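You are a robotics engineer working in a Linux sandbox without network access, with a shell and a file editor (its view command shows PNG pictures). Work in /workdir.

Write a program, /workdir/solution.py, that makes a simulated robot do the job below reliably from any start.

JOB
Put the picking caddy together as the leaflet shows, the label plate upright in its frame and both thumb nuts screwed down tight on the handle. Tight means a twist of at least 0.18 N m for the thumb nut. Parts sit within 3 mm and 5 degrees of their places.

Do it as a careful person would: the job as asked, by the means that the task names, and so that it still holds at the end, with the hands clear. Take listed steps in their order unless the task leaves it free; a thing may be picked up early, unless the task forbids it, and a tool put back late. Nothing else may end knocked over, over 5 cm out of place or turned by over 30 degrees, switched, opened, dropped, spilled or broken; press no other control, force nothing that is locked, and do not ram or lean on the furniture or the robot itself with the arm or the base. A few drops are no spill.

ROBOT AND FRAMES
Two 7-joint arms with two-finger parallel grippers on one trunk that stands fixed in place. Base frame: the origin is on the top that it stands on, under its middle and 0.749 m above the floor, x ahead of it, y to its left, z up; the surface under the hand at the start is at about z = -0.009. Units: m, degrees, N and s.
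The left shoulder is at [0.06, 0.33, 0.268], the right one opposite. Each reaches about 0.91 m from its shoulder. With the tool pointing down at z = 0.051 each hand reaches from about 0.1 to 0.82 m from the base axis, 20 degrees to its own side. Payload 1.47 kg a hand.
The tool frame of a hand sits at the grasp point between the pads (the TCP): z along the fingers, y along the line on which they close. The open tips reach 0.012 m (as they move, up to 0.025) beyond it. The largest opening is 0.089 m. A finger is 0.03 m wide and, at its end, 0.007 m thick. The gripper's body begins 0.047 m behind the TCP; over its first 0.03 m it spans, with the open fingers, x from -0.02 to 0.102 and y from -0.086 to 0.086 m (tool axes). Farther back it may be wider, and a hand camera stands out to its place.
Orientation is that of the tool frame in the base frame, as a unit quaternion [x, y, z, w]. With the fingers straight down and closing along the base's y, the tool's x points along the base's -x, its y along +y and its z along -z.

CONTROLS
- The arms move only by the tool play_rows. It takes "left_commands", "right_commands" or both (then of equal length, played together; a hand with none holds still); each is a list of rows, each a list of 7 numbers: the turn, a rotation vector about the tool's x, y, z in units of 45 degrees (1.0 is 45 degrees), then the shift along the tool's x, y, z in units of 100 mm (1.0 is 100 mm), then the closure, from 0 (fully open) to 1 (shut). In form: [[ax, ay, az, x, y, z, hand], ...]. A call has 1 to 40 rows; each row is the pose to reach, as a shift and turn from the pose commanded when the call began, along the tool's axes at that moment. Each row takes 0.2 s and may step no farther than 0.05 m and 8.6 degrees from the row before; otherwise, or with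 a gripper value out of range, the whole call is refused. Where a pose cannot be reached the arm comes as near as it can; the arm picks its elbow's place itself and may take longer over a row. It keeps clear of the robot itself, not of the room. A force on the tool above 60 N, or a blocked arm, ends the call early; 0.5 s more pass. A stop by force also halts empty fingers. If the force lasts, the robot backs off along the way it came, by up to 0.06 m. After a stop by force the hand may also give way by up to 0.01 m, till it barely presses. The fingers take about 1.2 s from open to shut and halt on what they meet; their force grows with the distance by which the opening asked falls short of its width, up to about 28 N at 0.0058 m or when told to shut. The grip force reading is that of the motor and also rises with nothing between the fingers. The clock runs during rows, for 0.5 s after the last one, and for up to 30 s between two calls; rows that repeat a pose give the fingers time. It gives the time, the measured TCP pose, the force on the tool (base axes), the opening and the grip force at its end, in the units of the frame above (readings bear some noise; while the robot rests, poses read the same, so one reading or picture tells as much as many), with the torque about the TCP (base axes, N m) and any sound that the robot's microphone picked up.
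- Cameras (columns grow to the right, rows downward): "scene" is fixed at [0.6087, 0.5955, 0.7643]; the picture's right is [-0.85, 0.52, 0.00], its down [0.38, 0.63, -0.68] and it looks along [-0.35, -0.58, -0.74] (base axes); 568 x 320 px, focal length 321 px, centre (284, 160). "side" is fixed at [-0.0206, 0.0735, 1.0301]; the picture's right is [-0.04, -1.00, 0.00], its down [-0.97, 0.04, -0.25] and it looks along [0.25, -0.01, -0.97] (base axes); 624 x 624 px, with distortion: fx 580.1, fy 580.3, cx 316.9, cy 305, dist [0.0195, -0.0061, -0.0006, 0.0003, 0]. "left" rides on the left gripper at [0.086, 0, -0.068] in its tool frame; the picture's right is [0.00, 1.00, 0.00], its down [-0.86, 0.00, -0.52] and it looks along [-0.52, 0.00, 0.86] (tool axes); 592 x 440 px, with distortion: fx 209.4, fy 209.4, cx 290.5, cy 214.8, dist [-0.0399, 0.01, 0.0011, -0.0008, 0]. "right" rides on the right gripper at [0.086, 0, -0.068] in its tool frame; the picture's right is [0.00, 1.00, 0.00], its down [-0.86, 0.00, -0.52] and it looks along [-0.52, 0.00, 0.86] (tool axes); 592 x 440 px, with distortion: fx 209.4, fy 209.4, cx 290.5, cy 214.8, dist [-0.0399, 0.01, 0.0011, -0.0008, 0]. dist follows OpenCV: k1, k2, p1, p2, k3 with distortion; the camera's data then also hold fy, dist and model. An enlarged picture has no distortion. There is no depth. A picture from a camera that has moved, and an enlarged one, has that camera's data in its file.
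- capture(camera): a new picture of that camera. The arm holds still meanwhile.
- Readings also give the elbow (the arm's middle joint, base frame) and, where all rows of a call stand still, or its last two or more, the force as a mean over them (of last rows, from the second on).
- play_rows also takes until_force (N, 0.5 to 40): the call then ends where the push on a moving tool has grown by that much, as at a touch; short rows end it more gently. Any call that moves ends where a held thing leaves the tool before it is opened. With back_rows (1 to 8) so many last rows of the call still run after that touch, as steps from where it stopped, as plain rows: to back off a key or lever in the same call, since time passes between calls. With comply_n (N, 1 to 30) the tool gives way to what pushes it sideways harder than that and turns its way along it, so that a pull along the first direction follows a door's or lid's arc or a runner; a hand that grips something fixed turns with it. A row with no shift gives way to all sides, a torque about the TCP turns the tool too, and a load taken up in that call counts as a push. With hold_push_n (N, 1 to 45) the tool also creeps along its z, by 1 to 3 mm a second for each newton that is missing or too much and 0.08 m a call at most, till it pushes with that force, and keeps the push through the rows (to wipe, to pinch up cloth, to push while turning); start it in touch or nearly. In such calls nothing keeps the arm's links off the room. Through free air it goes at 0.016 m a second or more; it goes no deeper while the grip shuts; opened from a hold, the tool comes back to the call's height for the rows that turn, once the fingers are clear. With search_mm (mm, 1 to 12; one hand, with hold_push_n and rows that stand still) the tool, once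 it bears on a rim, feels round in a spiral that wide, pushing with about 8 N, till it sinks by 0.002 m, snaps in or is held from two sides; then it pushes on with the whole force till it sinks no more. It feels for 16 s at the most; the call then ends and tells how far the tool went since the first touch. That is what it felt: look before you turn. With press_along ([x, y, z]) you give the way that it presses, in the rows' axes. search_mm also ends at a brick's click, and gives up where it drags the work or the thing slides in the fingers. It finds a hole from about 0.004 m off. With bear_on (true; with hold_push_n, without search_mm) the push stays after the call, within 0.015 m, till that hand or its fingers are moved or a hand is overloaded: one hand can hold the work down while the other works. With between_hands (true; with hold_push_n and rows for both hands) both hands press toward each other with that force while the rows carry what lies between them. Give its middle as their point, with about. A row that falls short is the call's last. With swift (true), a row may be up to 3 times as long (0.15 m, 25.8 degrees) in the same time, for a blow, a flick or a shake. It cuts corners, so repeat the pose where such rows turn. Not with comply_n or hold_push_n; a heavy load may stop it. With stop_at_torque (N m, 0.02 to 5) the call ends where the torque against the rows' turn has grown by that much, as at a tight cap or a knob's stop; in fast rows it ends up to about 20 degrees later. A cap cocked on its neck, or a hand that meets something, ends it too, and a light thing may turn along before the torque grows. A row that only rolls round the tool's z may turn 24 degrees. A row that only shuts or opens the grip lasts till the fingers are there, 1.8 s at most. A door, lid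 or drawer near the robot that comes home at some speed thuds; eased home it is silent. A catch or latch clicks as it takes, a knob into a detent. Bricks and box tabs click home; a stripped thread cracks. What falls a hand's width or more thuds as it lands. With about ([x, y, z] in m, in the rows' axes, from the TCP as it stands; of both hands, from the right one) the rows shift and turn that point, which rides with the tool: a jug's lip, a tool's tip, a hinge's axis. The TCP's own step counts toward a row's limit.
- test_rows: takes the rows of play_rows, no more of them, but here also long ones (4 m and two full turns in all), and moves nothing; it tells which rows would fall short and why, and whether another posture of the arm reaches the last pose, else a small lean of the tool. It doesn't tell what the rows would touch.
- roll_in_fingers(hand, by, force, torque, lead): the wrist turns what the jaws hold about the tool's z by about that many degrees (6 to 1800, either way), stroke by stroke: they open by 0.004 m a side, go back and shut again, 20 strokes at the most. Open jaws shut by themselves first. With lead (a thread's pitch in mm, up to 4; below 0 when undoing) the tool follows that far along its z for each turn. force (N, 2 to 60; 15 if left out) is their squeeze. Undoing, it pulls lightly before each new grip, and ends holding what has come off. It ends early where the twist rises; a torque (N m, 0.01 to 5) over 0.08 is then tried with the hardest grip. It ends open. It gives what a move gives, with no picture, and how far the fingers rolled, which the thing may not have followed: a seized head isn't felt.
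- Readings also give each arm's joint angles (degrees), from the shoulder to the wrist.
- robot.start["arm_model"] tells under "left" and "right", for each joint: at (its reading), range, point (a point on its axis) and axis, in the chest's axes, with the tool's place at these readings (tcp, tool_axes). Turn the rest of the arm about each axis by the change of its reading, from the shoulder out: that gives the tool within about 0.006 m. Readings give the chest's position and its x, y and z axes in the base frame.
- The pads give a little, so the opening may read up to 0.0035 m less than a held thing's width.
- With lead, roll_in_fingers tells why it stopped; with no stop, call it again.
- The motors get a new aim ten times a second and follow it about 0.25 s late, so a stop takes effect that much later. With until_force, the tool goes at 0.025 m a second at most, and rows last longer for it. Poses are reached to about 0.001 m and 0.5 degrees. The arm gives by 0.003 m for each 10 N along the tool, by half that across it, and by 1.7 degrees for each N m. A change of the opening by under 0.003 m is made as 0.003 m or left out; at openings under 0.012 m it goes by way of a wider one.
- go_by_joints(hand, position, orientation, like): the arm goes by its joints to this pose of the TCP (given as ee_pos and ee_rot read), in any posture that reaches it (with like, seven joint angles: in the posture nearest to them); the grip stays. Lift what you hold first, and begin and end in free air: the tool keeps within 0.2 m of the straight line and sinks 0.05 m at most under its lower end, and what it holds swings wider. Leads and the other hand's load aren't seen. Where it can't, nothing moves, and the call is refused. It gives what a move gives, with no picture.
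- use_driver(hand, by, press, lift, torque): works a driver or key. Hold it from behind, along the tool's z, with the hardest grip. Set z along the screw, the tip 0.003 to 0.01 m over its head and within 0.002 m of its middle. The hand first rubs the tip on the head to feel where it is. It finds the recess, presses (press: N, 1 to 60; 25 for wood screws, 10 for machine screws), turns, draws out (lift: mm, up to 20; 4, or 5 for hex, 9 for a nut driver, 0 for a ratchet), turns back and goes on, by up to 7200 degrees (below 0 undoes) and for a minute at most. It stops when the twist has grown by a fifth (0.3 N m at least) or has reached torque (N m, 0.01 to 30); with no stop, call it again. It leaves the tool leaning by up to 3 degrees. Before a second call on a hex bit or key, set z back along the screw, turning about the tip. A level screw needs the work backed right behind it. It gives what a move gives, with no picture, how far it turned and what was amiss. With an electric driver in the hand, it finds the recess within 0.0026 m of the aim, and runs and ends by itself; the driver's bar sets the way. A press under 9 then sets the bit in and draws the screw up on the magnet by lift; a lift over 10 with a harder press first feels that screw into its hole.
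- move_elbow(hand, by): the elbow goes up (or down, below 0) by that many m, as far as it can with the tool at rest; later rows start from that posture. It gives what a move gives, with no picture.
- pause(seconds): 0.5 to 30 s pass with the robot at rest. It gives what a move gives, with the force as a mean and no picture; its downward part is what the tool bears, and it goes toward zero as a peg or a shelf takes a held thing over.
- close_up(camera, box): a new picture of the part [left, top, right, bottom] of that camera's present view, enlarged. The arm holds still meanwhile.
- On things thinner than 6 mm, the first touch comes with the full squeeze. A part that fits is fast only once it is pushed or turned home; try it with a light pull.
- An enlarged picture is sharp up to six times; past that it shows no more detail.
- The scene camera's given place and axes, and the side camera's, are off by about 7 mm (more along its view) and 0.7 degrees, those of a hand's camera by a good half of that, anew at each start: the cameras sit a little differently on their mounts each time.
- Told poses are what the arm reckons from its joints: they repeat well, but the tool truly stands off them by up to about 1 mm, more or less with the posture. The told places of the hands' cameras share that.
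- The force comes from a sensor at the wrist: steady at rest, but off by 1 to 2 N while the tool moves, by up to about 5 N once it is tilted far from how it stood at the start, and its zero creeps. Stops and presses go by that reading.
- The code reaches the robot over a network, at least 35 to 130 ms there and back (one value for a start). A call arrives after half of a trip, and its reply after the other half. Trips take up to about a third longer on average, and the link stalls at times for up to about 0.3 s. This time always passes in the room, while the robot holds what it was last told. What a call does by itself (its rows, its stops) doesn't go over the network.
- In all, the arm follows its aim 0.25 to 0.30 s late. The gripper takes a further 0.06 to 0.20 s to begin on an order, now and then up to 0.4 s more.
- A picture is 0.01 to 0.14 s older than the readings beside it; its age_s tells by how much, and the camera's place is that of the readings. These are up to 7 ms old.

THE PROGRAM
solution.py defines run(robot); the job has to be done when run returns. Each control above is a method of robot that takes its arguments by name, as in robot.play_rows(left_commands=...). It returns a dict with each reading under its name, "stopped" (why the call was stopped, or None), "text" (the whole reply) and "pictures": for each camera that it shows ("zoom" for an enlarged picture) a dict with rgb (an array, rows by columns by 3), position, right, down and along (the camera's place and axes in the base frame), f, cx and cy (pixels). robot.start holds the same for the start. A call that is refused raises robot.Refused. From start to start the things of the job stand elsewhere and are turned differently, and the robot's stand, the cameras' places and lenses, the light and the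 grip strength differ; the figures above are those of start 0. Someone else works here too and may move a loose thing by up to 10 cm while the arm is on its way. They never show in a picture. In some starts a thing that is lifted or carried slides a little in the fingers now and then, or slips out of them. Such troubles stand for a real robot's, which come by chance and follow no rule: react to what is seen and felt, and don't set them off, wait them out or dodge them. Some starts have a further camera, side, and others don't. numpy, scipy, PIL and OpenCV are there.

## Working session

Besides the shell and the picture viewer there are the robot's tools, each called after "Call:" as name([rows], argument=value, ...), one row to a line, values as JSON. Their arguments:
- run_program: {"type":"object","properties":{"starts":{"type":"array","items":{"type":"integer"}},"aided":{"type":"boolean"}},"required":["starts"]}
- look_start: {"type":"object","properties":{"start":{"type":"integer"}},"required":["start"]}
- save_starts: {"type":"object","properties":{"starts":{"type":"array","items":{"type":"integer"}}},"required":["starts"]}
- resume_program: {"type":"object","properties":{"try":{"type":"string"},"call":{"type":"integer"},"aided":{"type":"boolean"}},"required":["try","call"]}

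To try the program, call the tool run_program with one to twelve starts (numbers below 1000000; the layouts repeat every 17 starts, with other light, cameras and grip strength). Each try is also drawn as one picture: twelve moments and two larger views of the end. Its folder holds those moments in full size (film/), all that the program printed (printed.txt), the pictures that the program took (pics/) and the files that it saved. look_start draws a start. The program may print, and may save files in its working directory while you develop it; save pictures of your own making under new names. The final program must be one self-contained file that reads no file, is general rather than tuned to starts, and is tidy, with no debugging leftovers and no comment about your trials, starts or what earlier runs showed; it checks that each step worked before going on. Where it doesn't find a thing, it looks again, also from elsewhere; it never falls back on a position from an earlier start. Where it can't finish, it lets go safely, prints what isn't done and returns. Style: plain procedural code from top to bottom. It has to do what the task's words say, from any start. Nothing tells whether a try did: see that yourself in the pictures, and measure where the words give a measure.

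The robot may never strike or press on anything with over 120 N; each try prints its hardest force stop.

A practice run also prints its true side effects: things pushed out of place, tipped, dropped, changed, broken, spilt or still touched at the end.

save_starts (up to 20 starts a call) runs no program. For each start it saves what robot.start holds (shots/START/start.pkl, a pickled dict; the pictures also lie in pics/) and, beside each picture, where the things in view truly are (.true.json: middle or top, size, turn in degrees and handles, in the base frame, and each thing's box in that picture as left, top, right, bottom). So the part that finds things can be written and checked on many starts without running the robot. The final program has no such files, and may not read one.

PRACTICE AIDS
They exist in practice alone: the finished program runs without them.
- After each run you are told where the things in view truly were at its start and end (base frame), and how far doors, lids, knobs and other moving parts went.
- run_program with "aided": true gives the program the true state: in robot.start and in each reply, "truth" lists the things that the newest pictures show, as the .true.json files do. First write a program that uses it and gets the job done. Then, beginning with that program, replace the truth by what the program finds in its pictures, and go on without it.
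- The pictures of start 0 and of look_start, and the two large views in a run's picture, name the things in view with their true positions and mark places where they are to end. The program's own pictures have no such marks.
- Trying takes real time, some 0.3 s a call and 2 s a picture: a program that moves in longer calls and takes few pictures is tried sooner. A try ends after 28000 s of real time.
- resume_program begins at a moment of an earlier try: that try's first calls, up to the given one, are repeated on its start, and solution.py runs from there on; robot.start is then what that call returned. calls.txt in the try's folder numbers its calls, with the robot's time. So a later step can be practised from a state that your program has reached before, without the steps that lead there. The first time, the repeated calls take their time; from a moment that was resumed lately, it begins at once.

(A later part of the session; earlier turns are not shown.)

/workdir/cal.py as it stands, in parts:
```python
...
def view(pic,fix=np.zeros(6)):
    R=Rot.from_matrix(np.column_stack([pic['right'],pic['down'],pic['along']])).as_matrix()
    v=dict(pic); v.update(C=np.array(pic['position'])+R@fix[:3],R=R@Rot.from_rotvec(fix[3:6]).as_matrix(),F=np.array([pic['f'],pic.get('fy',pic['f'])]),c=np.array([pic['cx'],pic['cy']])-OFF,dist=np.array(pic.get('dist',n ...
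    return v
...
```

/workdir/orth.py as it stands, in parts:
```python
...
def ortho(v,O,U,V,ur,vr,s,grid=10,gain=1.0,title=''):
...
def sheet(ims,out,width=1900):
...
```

View /workdir/pics/m.png

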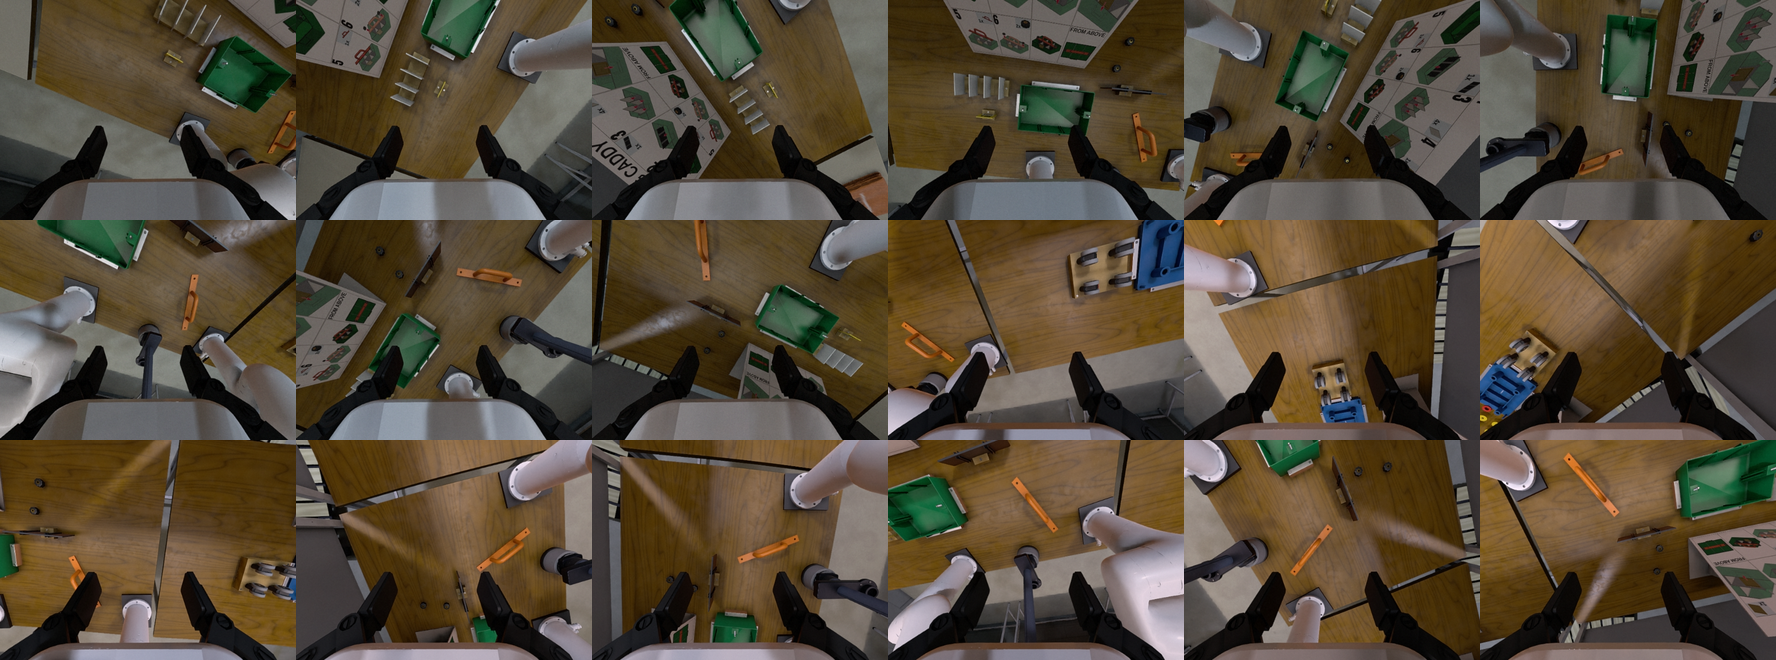

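Call:
run_program(starts=[0,1,3,4,5,6,7,8,9,10,12,15], aided=true)

```text
start 0: the program ran to its end; ended at 100 s after 50 calls; force stops 0; side effects: none; picture: runs/008_start0/film.png
truly, at the start (base frame, m): long partition middle [0.381, -0.175, 0.029], turned -88.0 degrees; short divider middle [0.314, 0.442, 0.028], turned 2.0 degrees; short divider middle [0.316, 0.392, 0.028], turned 2.0 degrees; short divider middle [0.318, 0.343, 0.028], turned 2.0 degrees; short divider middle [0.321, 0.293, 0.028], turned 2.0 degrees; label plate middle [0.208, 0.343, 0.021], turned -88.0 degrees; carry handle middle [0.149, -0.164, 0.023], turned -161.0 degrees; thumb nut middle [0.281, -0.274, -0.001], turned -33.0 degrees; thumb nut middle [0.516, -0.152, -0.001], turned -4.0 degrees; leaflet middle [0.565, 0.199, 0.123], turned -72.0 degrees; caddy tub middle [0.265, 0.095, 0.036], turned -88.0 degrees
truly, at the end (base frame, m): long partition middle [0.381, -0.175, 0.029], turned -88.0 degrees; short divider middle [0.314, 0.442, 0.028], turned 2.0 degrees; short divider middle [0.316, 0.392, 0.028], turned 2.0 degrees; short divider middle [0.318, 0.343, 0.028], turned 2.0 degrees; short divider middle [0.321, 0.293, 0.028], turned 2.0 degrees; label plate middle [0.208, 0.343, 0.021], turned -88.0 degrees; carry handle middle [0.149, -0.164, 0.023], turned -161.0 degrees; thumb nut middle [0.281, -0.274, -0.001], turned -33.0 degrees; thumb nut middle [0.516, -0.152, -0.001], turned -4.0 degrees
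[47] None [-0.1  0.8  0.2] [-0.03 -0.06 -0.15] [61.3, -4.7, -28.9, 107.1, 9.6, 86.2, -128.8]

start 1: the program ran to its end; ended at 99 s after 50 calls; force stops 0; side effects: none; picture: runs/008_start1/film.png
truly, at the start (base frame, m): long partition middle [0.375, -0.181, 0.029], turned -89.0 degrees; short divider middle [0.321, 0.438, 0.028], turned 1.0 degrees; short divider middle [0.322, 0.388, 0.028], turned 1.0 degrees; short divider middle [0.323, 0.338, 0.028], turned 1.0 degrees; short divider middle [0.324, 0.288, 0.028], turned 1.0 degrees; label plate middle [0.213, 0.34, 0.021], turned -89.0 degrees; carry handle middle [0.27, -0.206, 0.023], turned -83.0 degrees; thumb nut middle [0.13, 0.018, -0.001], turned 30.0 degrees; thumb nut middle [0.095, -0.193, -0.001], turned 72.0 degrees; leaflet middle [0.5, 0.15, 0.123], turned -89.0 degrees; caddy tub middle [0.265, 0.091, 0.036], turned -89.0 degrees
truly, at the end (base frame, m): long partition middle [0.375, -0.181, 0.029], turned -89.0 degrees; short divider middle [0.321, 0.438, 0.028], turned 1.0 degrees; short divider middle [0.322, 0.388, 0.028], turned 1.0 degrees; short divider middle [0.323, 0.338, 0.028], turned 1.0 degrees; short divider middle [0.324, 0.288, 0.028], turned 1.0 degrees; label plate middle [0.213, 0.34, 0.021], turned -89.0 degrees; carry handle middle [0.27, -0.206, 0.023], turned -83.0 degrees; thumb nut middle [0.13, 0.018, -0.001], turned 30.0 degrees; thumb nut middle [0.095, -0.193, -0.001], turned 72.0 degrees
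[47] None [-0.1  0.4  0.1] [ 0.18 -0.1  -0.01] [76.1, -5.5, -42.7, 107.0, 8.1, 86.2, -127.4]

start 3: the program ran to its end; ended at 97 s after 49 calls; force stops 0; side effects: none; picture: runs/008_start3/film.png
truly, at the start (base frame, m): long partition middle [0.372, -0.123, 0.031], turned -93.0 degrees; short divider middle [0.364, 0.498, 0.03], turned -3.0 degrees; short divider middle [0.361, 0.448, 0.03], turned -3.0 degrees; short divider middle [0.359, 0.398, 0.03], turned -3.0 degrees; short divider middle [0.356, 0.348, 0.03], turned -3.0 degrees; label plate middle [0.249, 0.409, 0.023], turned -93.0 degrees; carry handle middle [0.192, -0.012, 0.025], turned 170.0 degrees; thumb nut middle [0.423, 0.195, 0.001], turned 19.0 degrees; thumb nut middle [0.127, -0.205, 0.001], turned -101.0 degrees; leaflet middle [0.599, 0.186, 0.125], turned -106.0 degrees; caddy tub middle [0.283, 0.157, 0.038], turned -93.0 degrees
truly, at the end (base frame, m): long partition middle [0.372, -0.123, 0.031], turned -93.0 degrees; short divider middle [0.364, 0.498, 0.03], turned -3.0 degrees; short divider middle [0.361, 0.448, 0.03], turned -3.0 degrees; short divider middle [0.359, 0.398, 0.03], turned -3.0 degrees; short divider middle [0.356, 0.348, 0.03], turned -3.0 degrees; label plate middle [0.249, 0.409, 0.023], turned -93.0 degrees; carry handle middle [0.192, -0.012, 0.025], turned 170.0 degrees; thumb nut middle [0.423, 0.195, 0.001], turned 19.0 degrees; thumb nut middle [0.127, -0.205, 0.001], turned -101.0 degrees
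[46] None [ 0.1  0.2 -0.1] [ 0.12  0.16 -0.11] [57.6, -4.4, -25.4, 106.8, 10.0, 86.6, -129.2]

start 4: the program ran to its end; ended at 100 s after 50 calls; force stops 0; side effects: none; picture: runs/008_start4/film.png
truly, at the start (base frame, m): long partition middle [0.333, -0.226, 0.033], turned -96.0 degrees; short divider middle [0.358, 0.395, 0.031], turned -6.0 degrees; short divider middle [0.353, 0.345, 0.031], turned -6.0 degrees; short divider middle [0.348, 0.296, 0.031], turned -6.0 degrees; short divider middle [0.342, 0.246, 0.031], turned -6.0 degrees; label plate middle [0.239, 0.312, 0.024], turned -96.0 degrees; carry handle middle [0.043, -0.174, 0.026], turned 170.0 degrees; thumb nut middle [0.13, 0.114, 0.002], turned 0.0 degrees; thumb nut middle [0.398, -0.196, 0.002], turned 155.0 degrees; caddy tub middle [0.259, 0.059, 0.039], turned -96.0 degrees; leaflet middle [0.593, -0.036, 0.127], turned -89.0 degrees
truly, at the end (base frame, m): long partition middle [0.333, -0.226, 0.033], turned -96.0 degrees; short divider middle [0.358, 0.395, 0.031], turned -6.0 degrees; short divider middle [0.353, 0.345, 0.031], turned -6.0 degrees; short divider middle [0.348, 0.296, 0.031], turned -6.0 degrees; short divider middle [0.342, 0.246, 0.031], turned -6.0 degrees; label plate middle [0.239, 0.312, 0.024], turned -96.0 degrees; carry handle middle [0.043, -0.174, 0.026], turned 170.0 degrees; thumb nut middle [0.13, 0.114, 0.002], turned 0.0 degrees; thumb nut middle [0.398, -0.196, 0.002], turned 155.0 degrees
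[47] None [ 0.1 -0.2  0.6] [-0.14  0.08 -0.03] [46.2, -4.3, -14.5, 107.2, 10.8, 86.5, -129.8]

start 5: the program ran to its end; ended at 99 s after 50 calls; force stops 0; side effects: none; picture: runs/008_start5/film.png
truly, at the start (base frame, m): long partition middle [0.404, -0.186, 0.034], turned -87.0 degrees; short divider middle [0.334, 0.432, 0.033], turned 3.0 degrees; short divider middle [0.337, 0.382, 0.033], turned 3.0 degrees; short divider middle [0.339, 0.332, 0.033], turned 3.0 degrees; short divider middle [0.342, 0.282, 0.033], turned 3.0 degrees; label plate middle [0.229, 0.332, 0.026], turned -87.0 degrees; carry handle middle [0.308, -0.246, 0.028], turned -72.0 degrees; thumb nut middle [0.099, -0.229, 0.004], turned 19.0 degrees; thumb nut middle [0.145, -0.082, 0.004], turned 146.0 degrees; leaflet middle [0.609, 0.068, 0.128], turned -71.0 degrees; caddy tub middle [0.287, 0.084, 0.041], turned -87.0 degrees
truly, at the end (base frame, m): long partition middle [0.404, -0.186, 0.034], turned -87.0 degrees; short divider middle [0.334, 0.432, 0.033], turned 3.0 degrees; short divider middle [0.337, 0.382, 0.033], turned 3.0 degrees; short divider middle [0.339, 0.332, 0.033], turned 3.0 degrees; short divider middle [0.342, 0.282, 0.033], turned 3.0 degrees; label plate middle [0.229, 0.332, 0.026], turned -87.0 degrees; carry handle middle [0.308, -0.246, 0.028], turned -72.0 degrees; thumb nut middle [0.099, -0.229, 0.004], turned 19.0 degrees; thumb nut middle [0.145, -0.082, 0.004], turned 146.0 degrees
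[47] None [-0.2  0.5  0.4] [-0.01  0.05 -0.15] [46.4, -4.1, -14.7, 106.9, 10.7, 86.5, -129.8]

start 6: the program ran to its end; ended at 96 s after 49 calls; force stops 0; side effects: none; picture: runs/008_start6/film.png
truly, at the start (base frame, m): long partition middle [0.353, -0.503, 0.029], turned -90.0 degrees; short divider middle [0.313, 0.117, 0.028], turned 0.0 degrees; short divider middle [0.313, 0.067, 0.028], turned 0.0 degrees; short divider middle [0.313, 0.017, 0.028], turned 0.0 degrees; short divider middle [0.313, -0.033, 0.028], turned 0.0 degrees; label plate middle [0.203, 0.022, 0.021], turned -90.0 degrees; carry handle middle [0.046, -0.544, 0.023], turned -128.0 degrees; thumb nut middle [0.394, -0.233, -0.001], turned 80.0 degrees; thumb nut middle [0.262, -0.474, -0.001], turned 30.0 degrees; leaflet middle [0.57, -0.165, 0.123], turned -77.0 degrees; caddy tub middle [0.249, -0.228, 0.036], turned -90.0 degrees
truly, at the end (base frame, m): long partition middle [0.353, -0.503, 0.029], turned -90.0 degrees; short divider middle [0.313, 0.117, 0.028], turned 0.0 degrees; short divider middle [0.313, 0.067, 0.028], turned 0.0 degrees; short divider middle [0.313, 0.017, 0.028], turned 0.0 degrees; short divider middle [0.313, -0.033, 0.028], turned 0.0 degrees; label plate middle [0.203, 0.022, 0.021], turned -90.0 degrees; carry handle middle [0.046, -0.544, 0.023], turned -128.0 degrees; thumb nut middle [0.394, -0.233, -0.001], turned 80.0 degrees; thumb nut middle [0.262, -0.474, -0.001], turned 30.0 degrees
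[46] None [-0.3  0.2  0. ] [0.2  0.02 0.02] [46.7, -4.0, -15.0, 106.8, 10.6, 86.7, -129.7]

start 7: the program ran to its end; ended at 95 s after 49 calls; force stops 0; side effects: none; picture: runs/008_start7/film.png
truly, at the start (base frame, m): long partition middle [0.352, -0.106, 0.034], turned -94.0 degrees; short divider middle [0.357, 0.515, 0.033], turned -4.0 degrees; short divider middle [0.353, 0.465, 0.033], turned -4.0 degrees; short divider middle [0.35, 0.415, 0.033], turned -4.0 degrees; short divider middle [0.346, 0.365, 0.033], turned -4.0 degrees; label plate middle [0.24, 0.428, 0.026], turned -94.0 degrees; carry handle middle [0.165, -0.21, 0.028], turned 150.0 degrees; thumb nut middle [0.316, -0.013, 0.004], turned -92.0 degrees; thumb nut middle [0.146, -0.038, 0.004], turned -170.0 degrees; leaflet middle [0.572, 0.146, 0.128], turned -98.0 degrees
truly, at the end (base frame, m): long partition middle [0.352, -0.106, 0.034], turned -94.0 degrees; short divider middle [0.357, 0.515, 0.033], turned -4.0 degrees; short divider middle [0.353, 0.465, 0.033], turned -4.0 degrees; short divider middle [0.35, 0.415, 0.033], turned -4.0 degrees; short divider middle [0.346, 0.365, 0.033], turned -4.0 degrees; label plate middle [0.24, 0.428, 0.026], turned -94.0 degrees; carry handle middle [0.165, -0.21, 0.028], turned 150.0 degrees; thumb nut middle [0.316, -0.013, 0.004], turned -92.0 degrees; thumb nut middle [0.146, -0.038, 0.004], turned -170.0 degrees
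[46] None [-0.6 -0.3  0.2] [-0.19 -0.14  0.08] [43.4, -4.4, -11.9, 107.4, 10.9, 86.2, -129.8]

start 8: the program ran to its end; ended at 102 s after 50 calls; force stops 0; side effects: none; picture: runs/008_start8/film.png
truly, at the start (base frame, m): long partition middle [0.395, -0.21, 0.038], turned -88.0 degrees; short divider middle [0.329, 0.408, 0.036], turned 2.0 degrees; short divider middle [0.331, 0.358, 0.036], turned 2.0 degrees; short divider middle [0.333, 0.308, 0.036], turned 2.0 degrees; short divider middle [0.335, 0.258, 0.036], turned 2.0 degrees; label plate middle [0.223, 0.308, 0.029], turned -88.0 degrees; carry handle middle [0.34, -0.269, 0.031], turned -78.0 degrees; thumb nut middle [0.128, -0.211, 0.007], turned -8.0 degrees; thumb nut middle [0.053, -0.218, 0.007], turned 62.0 degrees; leaflet middle [0.507, 0.118, 0.132], turned -89.0 degrees; caddy tub middle [0.28, 0.061, 0.044], turned -88.0 degrees
truly, at the end (base frame, m): long partition middle [0.395, -0.21, 0.038], turned -88.0 degrees; short divider middle [0.329, 0.408, 0.036], turned 2.0 degrees; short divider middle [0.331, 0.358, 0.036], turned 2.0 degrees; short divider middle [0.333, 0.308, 0.036], turned 2.0 degrees; short divider middle [0.335, 0.258, 0.036], turned 2.0 degrees; label plate middle [0.223, 0.308, 0.029], turned -88.0 degrees; carry handle middle [0.34, -0.269, 0.031], turned -78.0 degrees; thumb nut middle [0.128, -0.211, 0.007], turned -8.0 degrees; thumb nut middle [0.053, -0.218, 0.007], turned 62.0 degrees
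[47] None [-0.3 -0.3  0.5] [-0.12  0.09 -0.14] [43.9, -4.3, -12.4, 107.2, 10.9, 86.4, -130.1]

start 9: the program ran to its end; ended at 101 s after 50 calls; force stops 0; side effects: none; picture: runs/008_start9/film.png
truly, at the start (base frame, m): long partition middle [0.355, -0.365, 0.035], turned -97.0 degrees; short divider middle [0.387, 0.255, 0.033], turned -7.0 degrees; short divider middle [0.381, 0.205, 0.033], turned -7.0 degrees; short divider middle [0.375, 0.156, 0.033], turned -7.0 degrees; short divider middle [0.37, 0.106, 0.033], turned -7.0 degrees; label plate middle [0.267, 0.173, 0.026], turned -97.0 degrees; carry handle middle [0.468, -0.438, 0.028], turned -100.0 degrees; thumb nut middle [0.118, -0.266, 0.004], turned -7.0 degrees; thumb nut middle [0.293, -0.315, 0.004], turned 172.0 degrees; leaflet middle [0.63, -0.074, 0.129], turned -107.0 degrees; caddy tub middle [0.284, -0.08, 0.041], turned -97.0 degrees
truly, at the end (base frame, m): long partition middle [0.355, -0.365, 0.035], turned -97.0 degrees; short divider middle [0.387, 0.255, 0.033], turned -7.0 degrees; short divider middle [0.381, 0.205, 0.033], turned -7.0 degrees; short divider middle [0.375, 0.156, 0.033], turned -7.0 degrees; short divider middle [0.37, 0.106, 0.033], turned -7.0 degrees; label plate middle [0.267, 0.173, 0.026], turned -97.0 degrees; carry handle middle [0.468, -0.438, 0.028], turned -100.0 degrees; thumb nut middle [0.118, -0.266, 0.004], turned -7.0 degrees; thumb nut middle [0.293, -0.315, 0.004], turned 172.0 degrees
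[47] None [0.5 0.4 0.1] [ 0.17 -0.21 -0.12] [72.0, -5.3, -38.8, 107.0, 8.5, 86.2, -127.8]

start 10: the program ran to its end; ended at 94 s after 49 calls; force stops 0; side effects: none; picture: runs/008_start10/film.png
truly, at the start (base frame, m): long partition middle [0.405, -0.28, 0.029], turned -85.0 degrees; short divider middle [0.316, 0.335, 0.027], turned 5.0 degrees; short divider middle [0.32, 0.285, 0.027], turned 5.0 degrees; short divider middle [0.324, 0.235, 0.027], turned 5.0 degrees; short divider middle [0.328, 0.185, 0.027], turned 5.0 degrees; label plate middle [0.214, 0.231, 0.02], turned -85.0 degrees; carry handle middle [0.324, -0.322, 0.022], turned -101.0 degrees; thumb nut middle [0.545, -0.263, -0.002], turned -137.0 degrees; thumb nut middle [0.204, -0.372, -0.002], turned -158.0 degrees; leaflet middle [0.562, 0.021, 0.123], turned -90.0 degrees; caddy tub middle [0.28, -0.014, 0.035], turned -85.0 degrees
truly, at the end (base frame, m): long partition middle [0.405, -0.28, 0.029], turned -85.0 degrees; short divider middle [0.316, 0.335, 0.027], turned 5.0 degrees; short divider middle [0.32, 0.285, 0.027], turned 5.0 degrees; short divider middle [0.324, 0.235, 0.027], turned 5.0 degrees; short divider middle [0.328, 0.185, 0.027], turned 5.0 degrees; label plate middle [0.214, 0.231, 0.02], turned -85.0 degrees; carry handle middle [0.324, -0.322, 0.022], turned -101.0 degrees; thumb nut middle [0.545, -0.263, -0.002], turned -137.0 degrees; thumb nut middle [0.204, -0.372, -0.002], turned -158.0 degrees
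[46] None [-0.4  0.2 -0.2] [-0.11  0.3   0.09] [31.0, -3.9, -0.1, 106.8, 11.9, 86.9, -130.7]

start 12: the program ran to its end; ended at 93 s after 49 calls; force stops 0; side effects: none; picture: runs/008_start12/film.png
truly, at the start (base frame, m): long partition middle [0.416, -0.54, 0.033], turned -84.0 degrees; short divider middle [0.316, 0.073, 0.031], turned 6.0 degrees; short divider middle [0.321, 0.023, 0.031], turned 6.0 degrees; short divider middle [0.325, -0.026, 0.031], turned 6.0 degrees; short divider middle [0.33, -0.076, 0.031], turned 6.0 degrees; label plate middle [0.215, -0.032, 0.024], turned -84.0 degrees; carry handle middle [0.179, -0.569, 0.026], turned 115.0 degrees; thumb nut middle [0.468, -0.448, 0.002], turned -85.0 degrees; thumb nut middle [0.376, -0.6, 0.002], turned -138.0 degrees; leaflet middle [0.621, -0.283, 0.127], turned -75.0 degrees; caddy tub middle [0.286, -0.276, 0.039], turned -84.0 degrees
truly, at the end (base frame, m): long partition middle [0.416, -0.54, 0.033], turned -84.0 degrees; short divider middle [0.316, 0.073, 0.031], turned 6.0 degrees; short divider middle [0.321, 0.023, 0.031], turned 6.0 degrees; short divider middle [0.325, -0.026, 0.031], turned 6.0 degrees; short divider middle [0.33, -0.076, 0.031], turned 6.0 degrees; label plate middle [0.215, -0.032, 0.024], turned -84.0 degrees; carry handle middle [0.179, -0.569, 0.026], turned 115.0 degrees; thumb nut middle [0.468, -0.448, 0.002], turned -85.0 degrees; thumb nut middle [0.376, -0.6, 0.002], turned -138.0 degrees
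[46] None [-0.7 -0.1  0.2] [0.1  0.16 0.  ] [46.7, -4.0, -15.1, 106.8, 10.8, 86.7, -129.8]

start 15: the program ran to its end; ended at 96 s after 49 calls; force stops 0; side effects: none; picture: runs/008_start15/film.png
truly, at the start (base frame, m): long partition middle [0.378, -0.083, 0.032], turned -85.0 degrees; short divider middle [0.283, 0.531, 0.031], turned 5.0 degrees; short divider middle [0.288, 0.481, 0.031], turned 5.0 degrees; short divider middle [0.292, 0.431, 0.031], turned 5.0 degrees; short divider middle [0.296, 0.381, 0.031], turned 5.0 degrees; label plate middle [0.182, 0.426, 0.024], turned -85.0 degrees; carry handle middle [0.109, -0.12, 0.026], turned -83.0 degrees; thumb nut middle [0.116, 0.093, 0.002], turned 46.0 degrees; thumb nut middle [0.304, -0.044, 0.002], turned 77.0 degrees; leaflet middle [0.553, 0.154, 0.126], turned -81.0 degrees; caddy tub middle [0.25, 0.181, 0.039], turned -85.0 degrees
truly, at the end (base frame, m): long partition middle [0.378, -0.083, 0.032], turned -85.0 degrees; short divider middle [0.283, 0.531, 0.031], turned 5.0 degrees; short divider middle [0.288, 0.481, 0.031], turned 5.0 degrees; short divider middle [0.292, 0.431, 0.031], turned 5.0 degrees; short divider middle [0.296, 0.381, 0.031], turned 5.0 degrees; label plate middle [0.182, 0.426, 0.024], turned -85.0 degrees; carry handle middle [0.109, -0.12, 0.026], turned -83.0 degrees; thumb nut middle [0.116, 0.093, 0.002], turned 46.0 degrees; thumb nut middle [0.304, -0.044, 0.002], turned 77.0 degrees
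[46] None [-0.3  0.2 -0.2] [-0.12  0.2  -0.03] [61.0, -4.6, -28.8, 107.0, 9.9, 86.3, -128.9]
```

```bash
cd /workdir; cat runs/0*/log.txt | grep -v '\] None' | grep -E 'left|right' | head -30
```

```text
left [0.208, 0.343, 0.04] 90 ......O
left [0.208, 0.343, 0.04] -90 O......
right [0.208, 0.343, 0.04] 90 .......
right [0.208, 0.343, 0.04] -90 .......
right [0.118, -0.266, 0.01] 15 .......
right [0.118, -0.266, 0.01] 22 .......
right [0.118, -0.266, 0.01] 30 ...O...
right [0.099, -0.229, 0.01] 15 ..aaa..
right [0.099, -0.229, 0.01] 22 ..OOO..
right [0.099, -0.229, 0.01] 30 ..OOO..
left hand would fall short: row 9 (row 9: joint 2, 4 at its end (1 is at the shoulder); short by 0.046 m and 0.0 degrees; another posture of the arm reaches the last pose)
left [0.208, 0.343, 0.04] 90 OOaaaOO
left hand would fall short: row 9 (row 9: joint 2, 4 at its end (1 is at the shoulder); short by 0.046 m and 0.0 degrees; another posture of the arm reaches the last pose)
left [0.208, 0.343, 0.04] -90 OOaaaOO
right [0.208, 0.343, 0.04] 90 OOOO...
right [0.208, 0.343, 0.04] -90 ...OOOO
right [0.118, -0.266, 0.01] 15 .......
right [0.118, -0.266, 0.01] 22 .......
right [0.118, -0.266, 0.01] 30 ...O...
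right [0.099, -0.229, 0.01] 15 ..aaaa.
right [0.099, -0.229, 0.01] 22 ..OOOO.
right [0.099, -0.229, 0.01] 30 OOOOOOO
left [0.208, 0.343, 0.04] 90 OOaaaOO
left [0.208, 0.343, 0.04] -90 OOaaaOO
right [0.208, 0.343, 0.04] 90 OOOO...
right [0.208, 0.343, 0.04] -90 ...OOOO
right [0.118, -0.266, 0.01] 15 .......
right [0.118, -0.266, 0.01] 22 .......
right [0.118, -0.266, 0.01] 30 ...O...
right [0.099, -0.229, 0.01] 15 ..aaaa.
```

```bash
cd /workdir; cat > t2.py <<'E'
from orth import *
P=pickle.load(open('runs/006_start11/pics.pkl','rb')); FIX=pickle.load(open('fix11.pkl','rb'))
V=[view(p,FIX[p['hand']]) for p in P]
ims=[]
X,Y,Z=np.eye(3)
ims.append(ortho(V[76],[0.127,-0.021,0.013],X,Y,(-20,20),(-20,20),10,5,1.5))
ims.append(ortho(V[78],[0.526,-0.231,0.013],X,Y,(-30,20),(-20,20),10,5,1.5))
A=Rot.from_euler('z',-82,degrees=True).as_matrix(); ex,ey,ez=A.T; H=np.array([0.187,-0.312,-0.003])
for i in (69,73): ims.append(ortho(V[i],H+Z*0.004,ex,ey,(-130,-90),(-20,20),10,5,1))
ims.append(ortho(V[68],H,ex,ez,(-90,90),(-20,80),4,10,1))
ims.append(ortho(V[72],H+Z*0.004,ex,ey,(-130,130),(-50,30),3,10,1))
A=Rot.from_euler('z',1,degrees=True).as_matrix(); ex,ey,ez=A.T; L=np.array([0.626,0.022,-0.003])
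up=(ex*186+ez*265); up/=np.linalg.norm(up)
for i in (0,9): ims.append(ortho(V[i],L-ex*0.0965,-ey,up,(-240,240),(-30,360),1,50,1))
ims.append(ortho(V[70],[0.06,-0.33,0],X,Y,(-120,120),(-120,120),1.5,20,1))
ims.append(ortho(V[13],[0.,0,0],X,Z,(-120,120),(-20,300),1.3,20,1))
A=Rot.from_euler('z',-4,degrees=True).as_matrix(); ex,ey,ez=A.T
T=np.array([0.287,-0.011,-0.003])+ex*0.003
for i in (44,45): ims.append(ortho(V[i],T-ex*0.08,ey,ez,(-45,45),(0,80),5,5,1.6))
ims.append(ortho(V[22],T-ex*0.077,ey,ez,(-65,-15),(0,80),5,5,1.8))
ims.append(ortho(V[19],T+ey*0.099,ex,ez,(-25,25),(-5,95),4.5,5,1.8))
sheet(ims,'pics/m.png')
E
python3 t2.py
```

```text
(no output)
```

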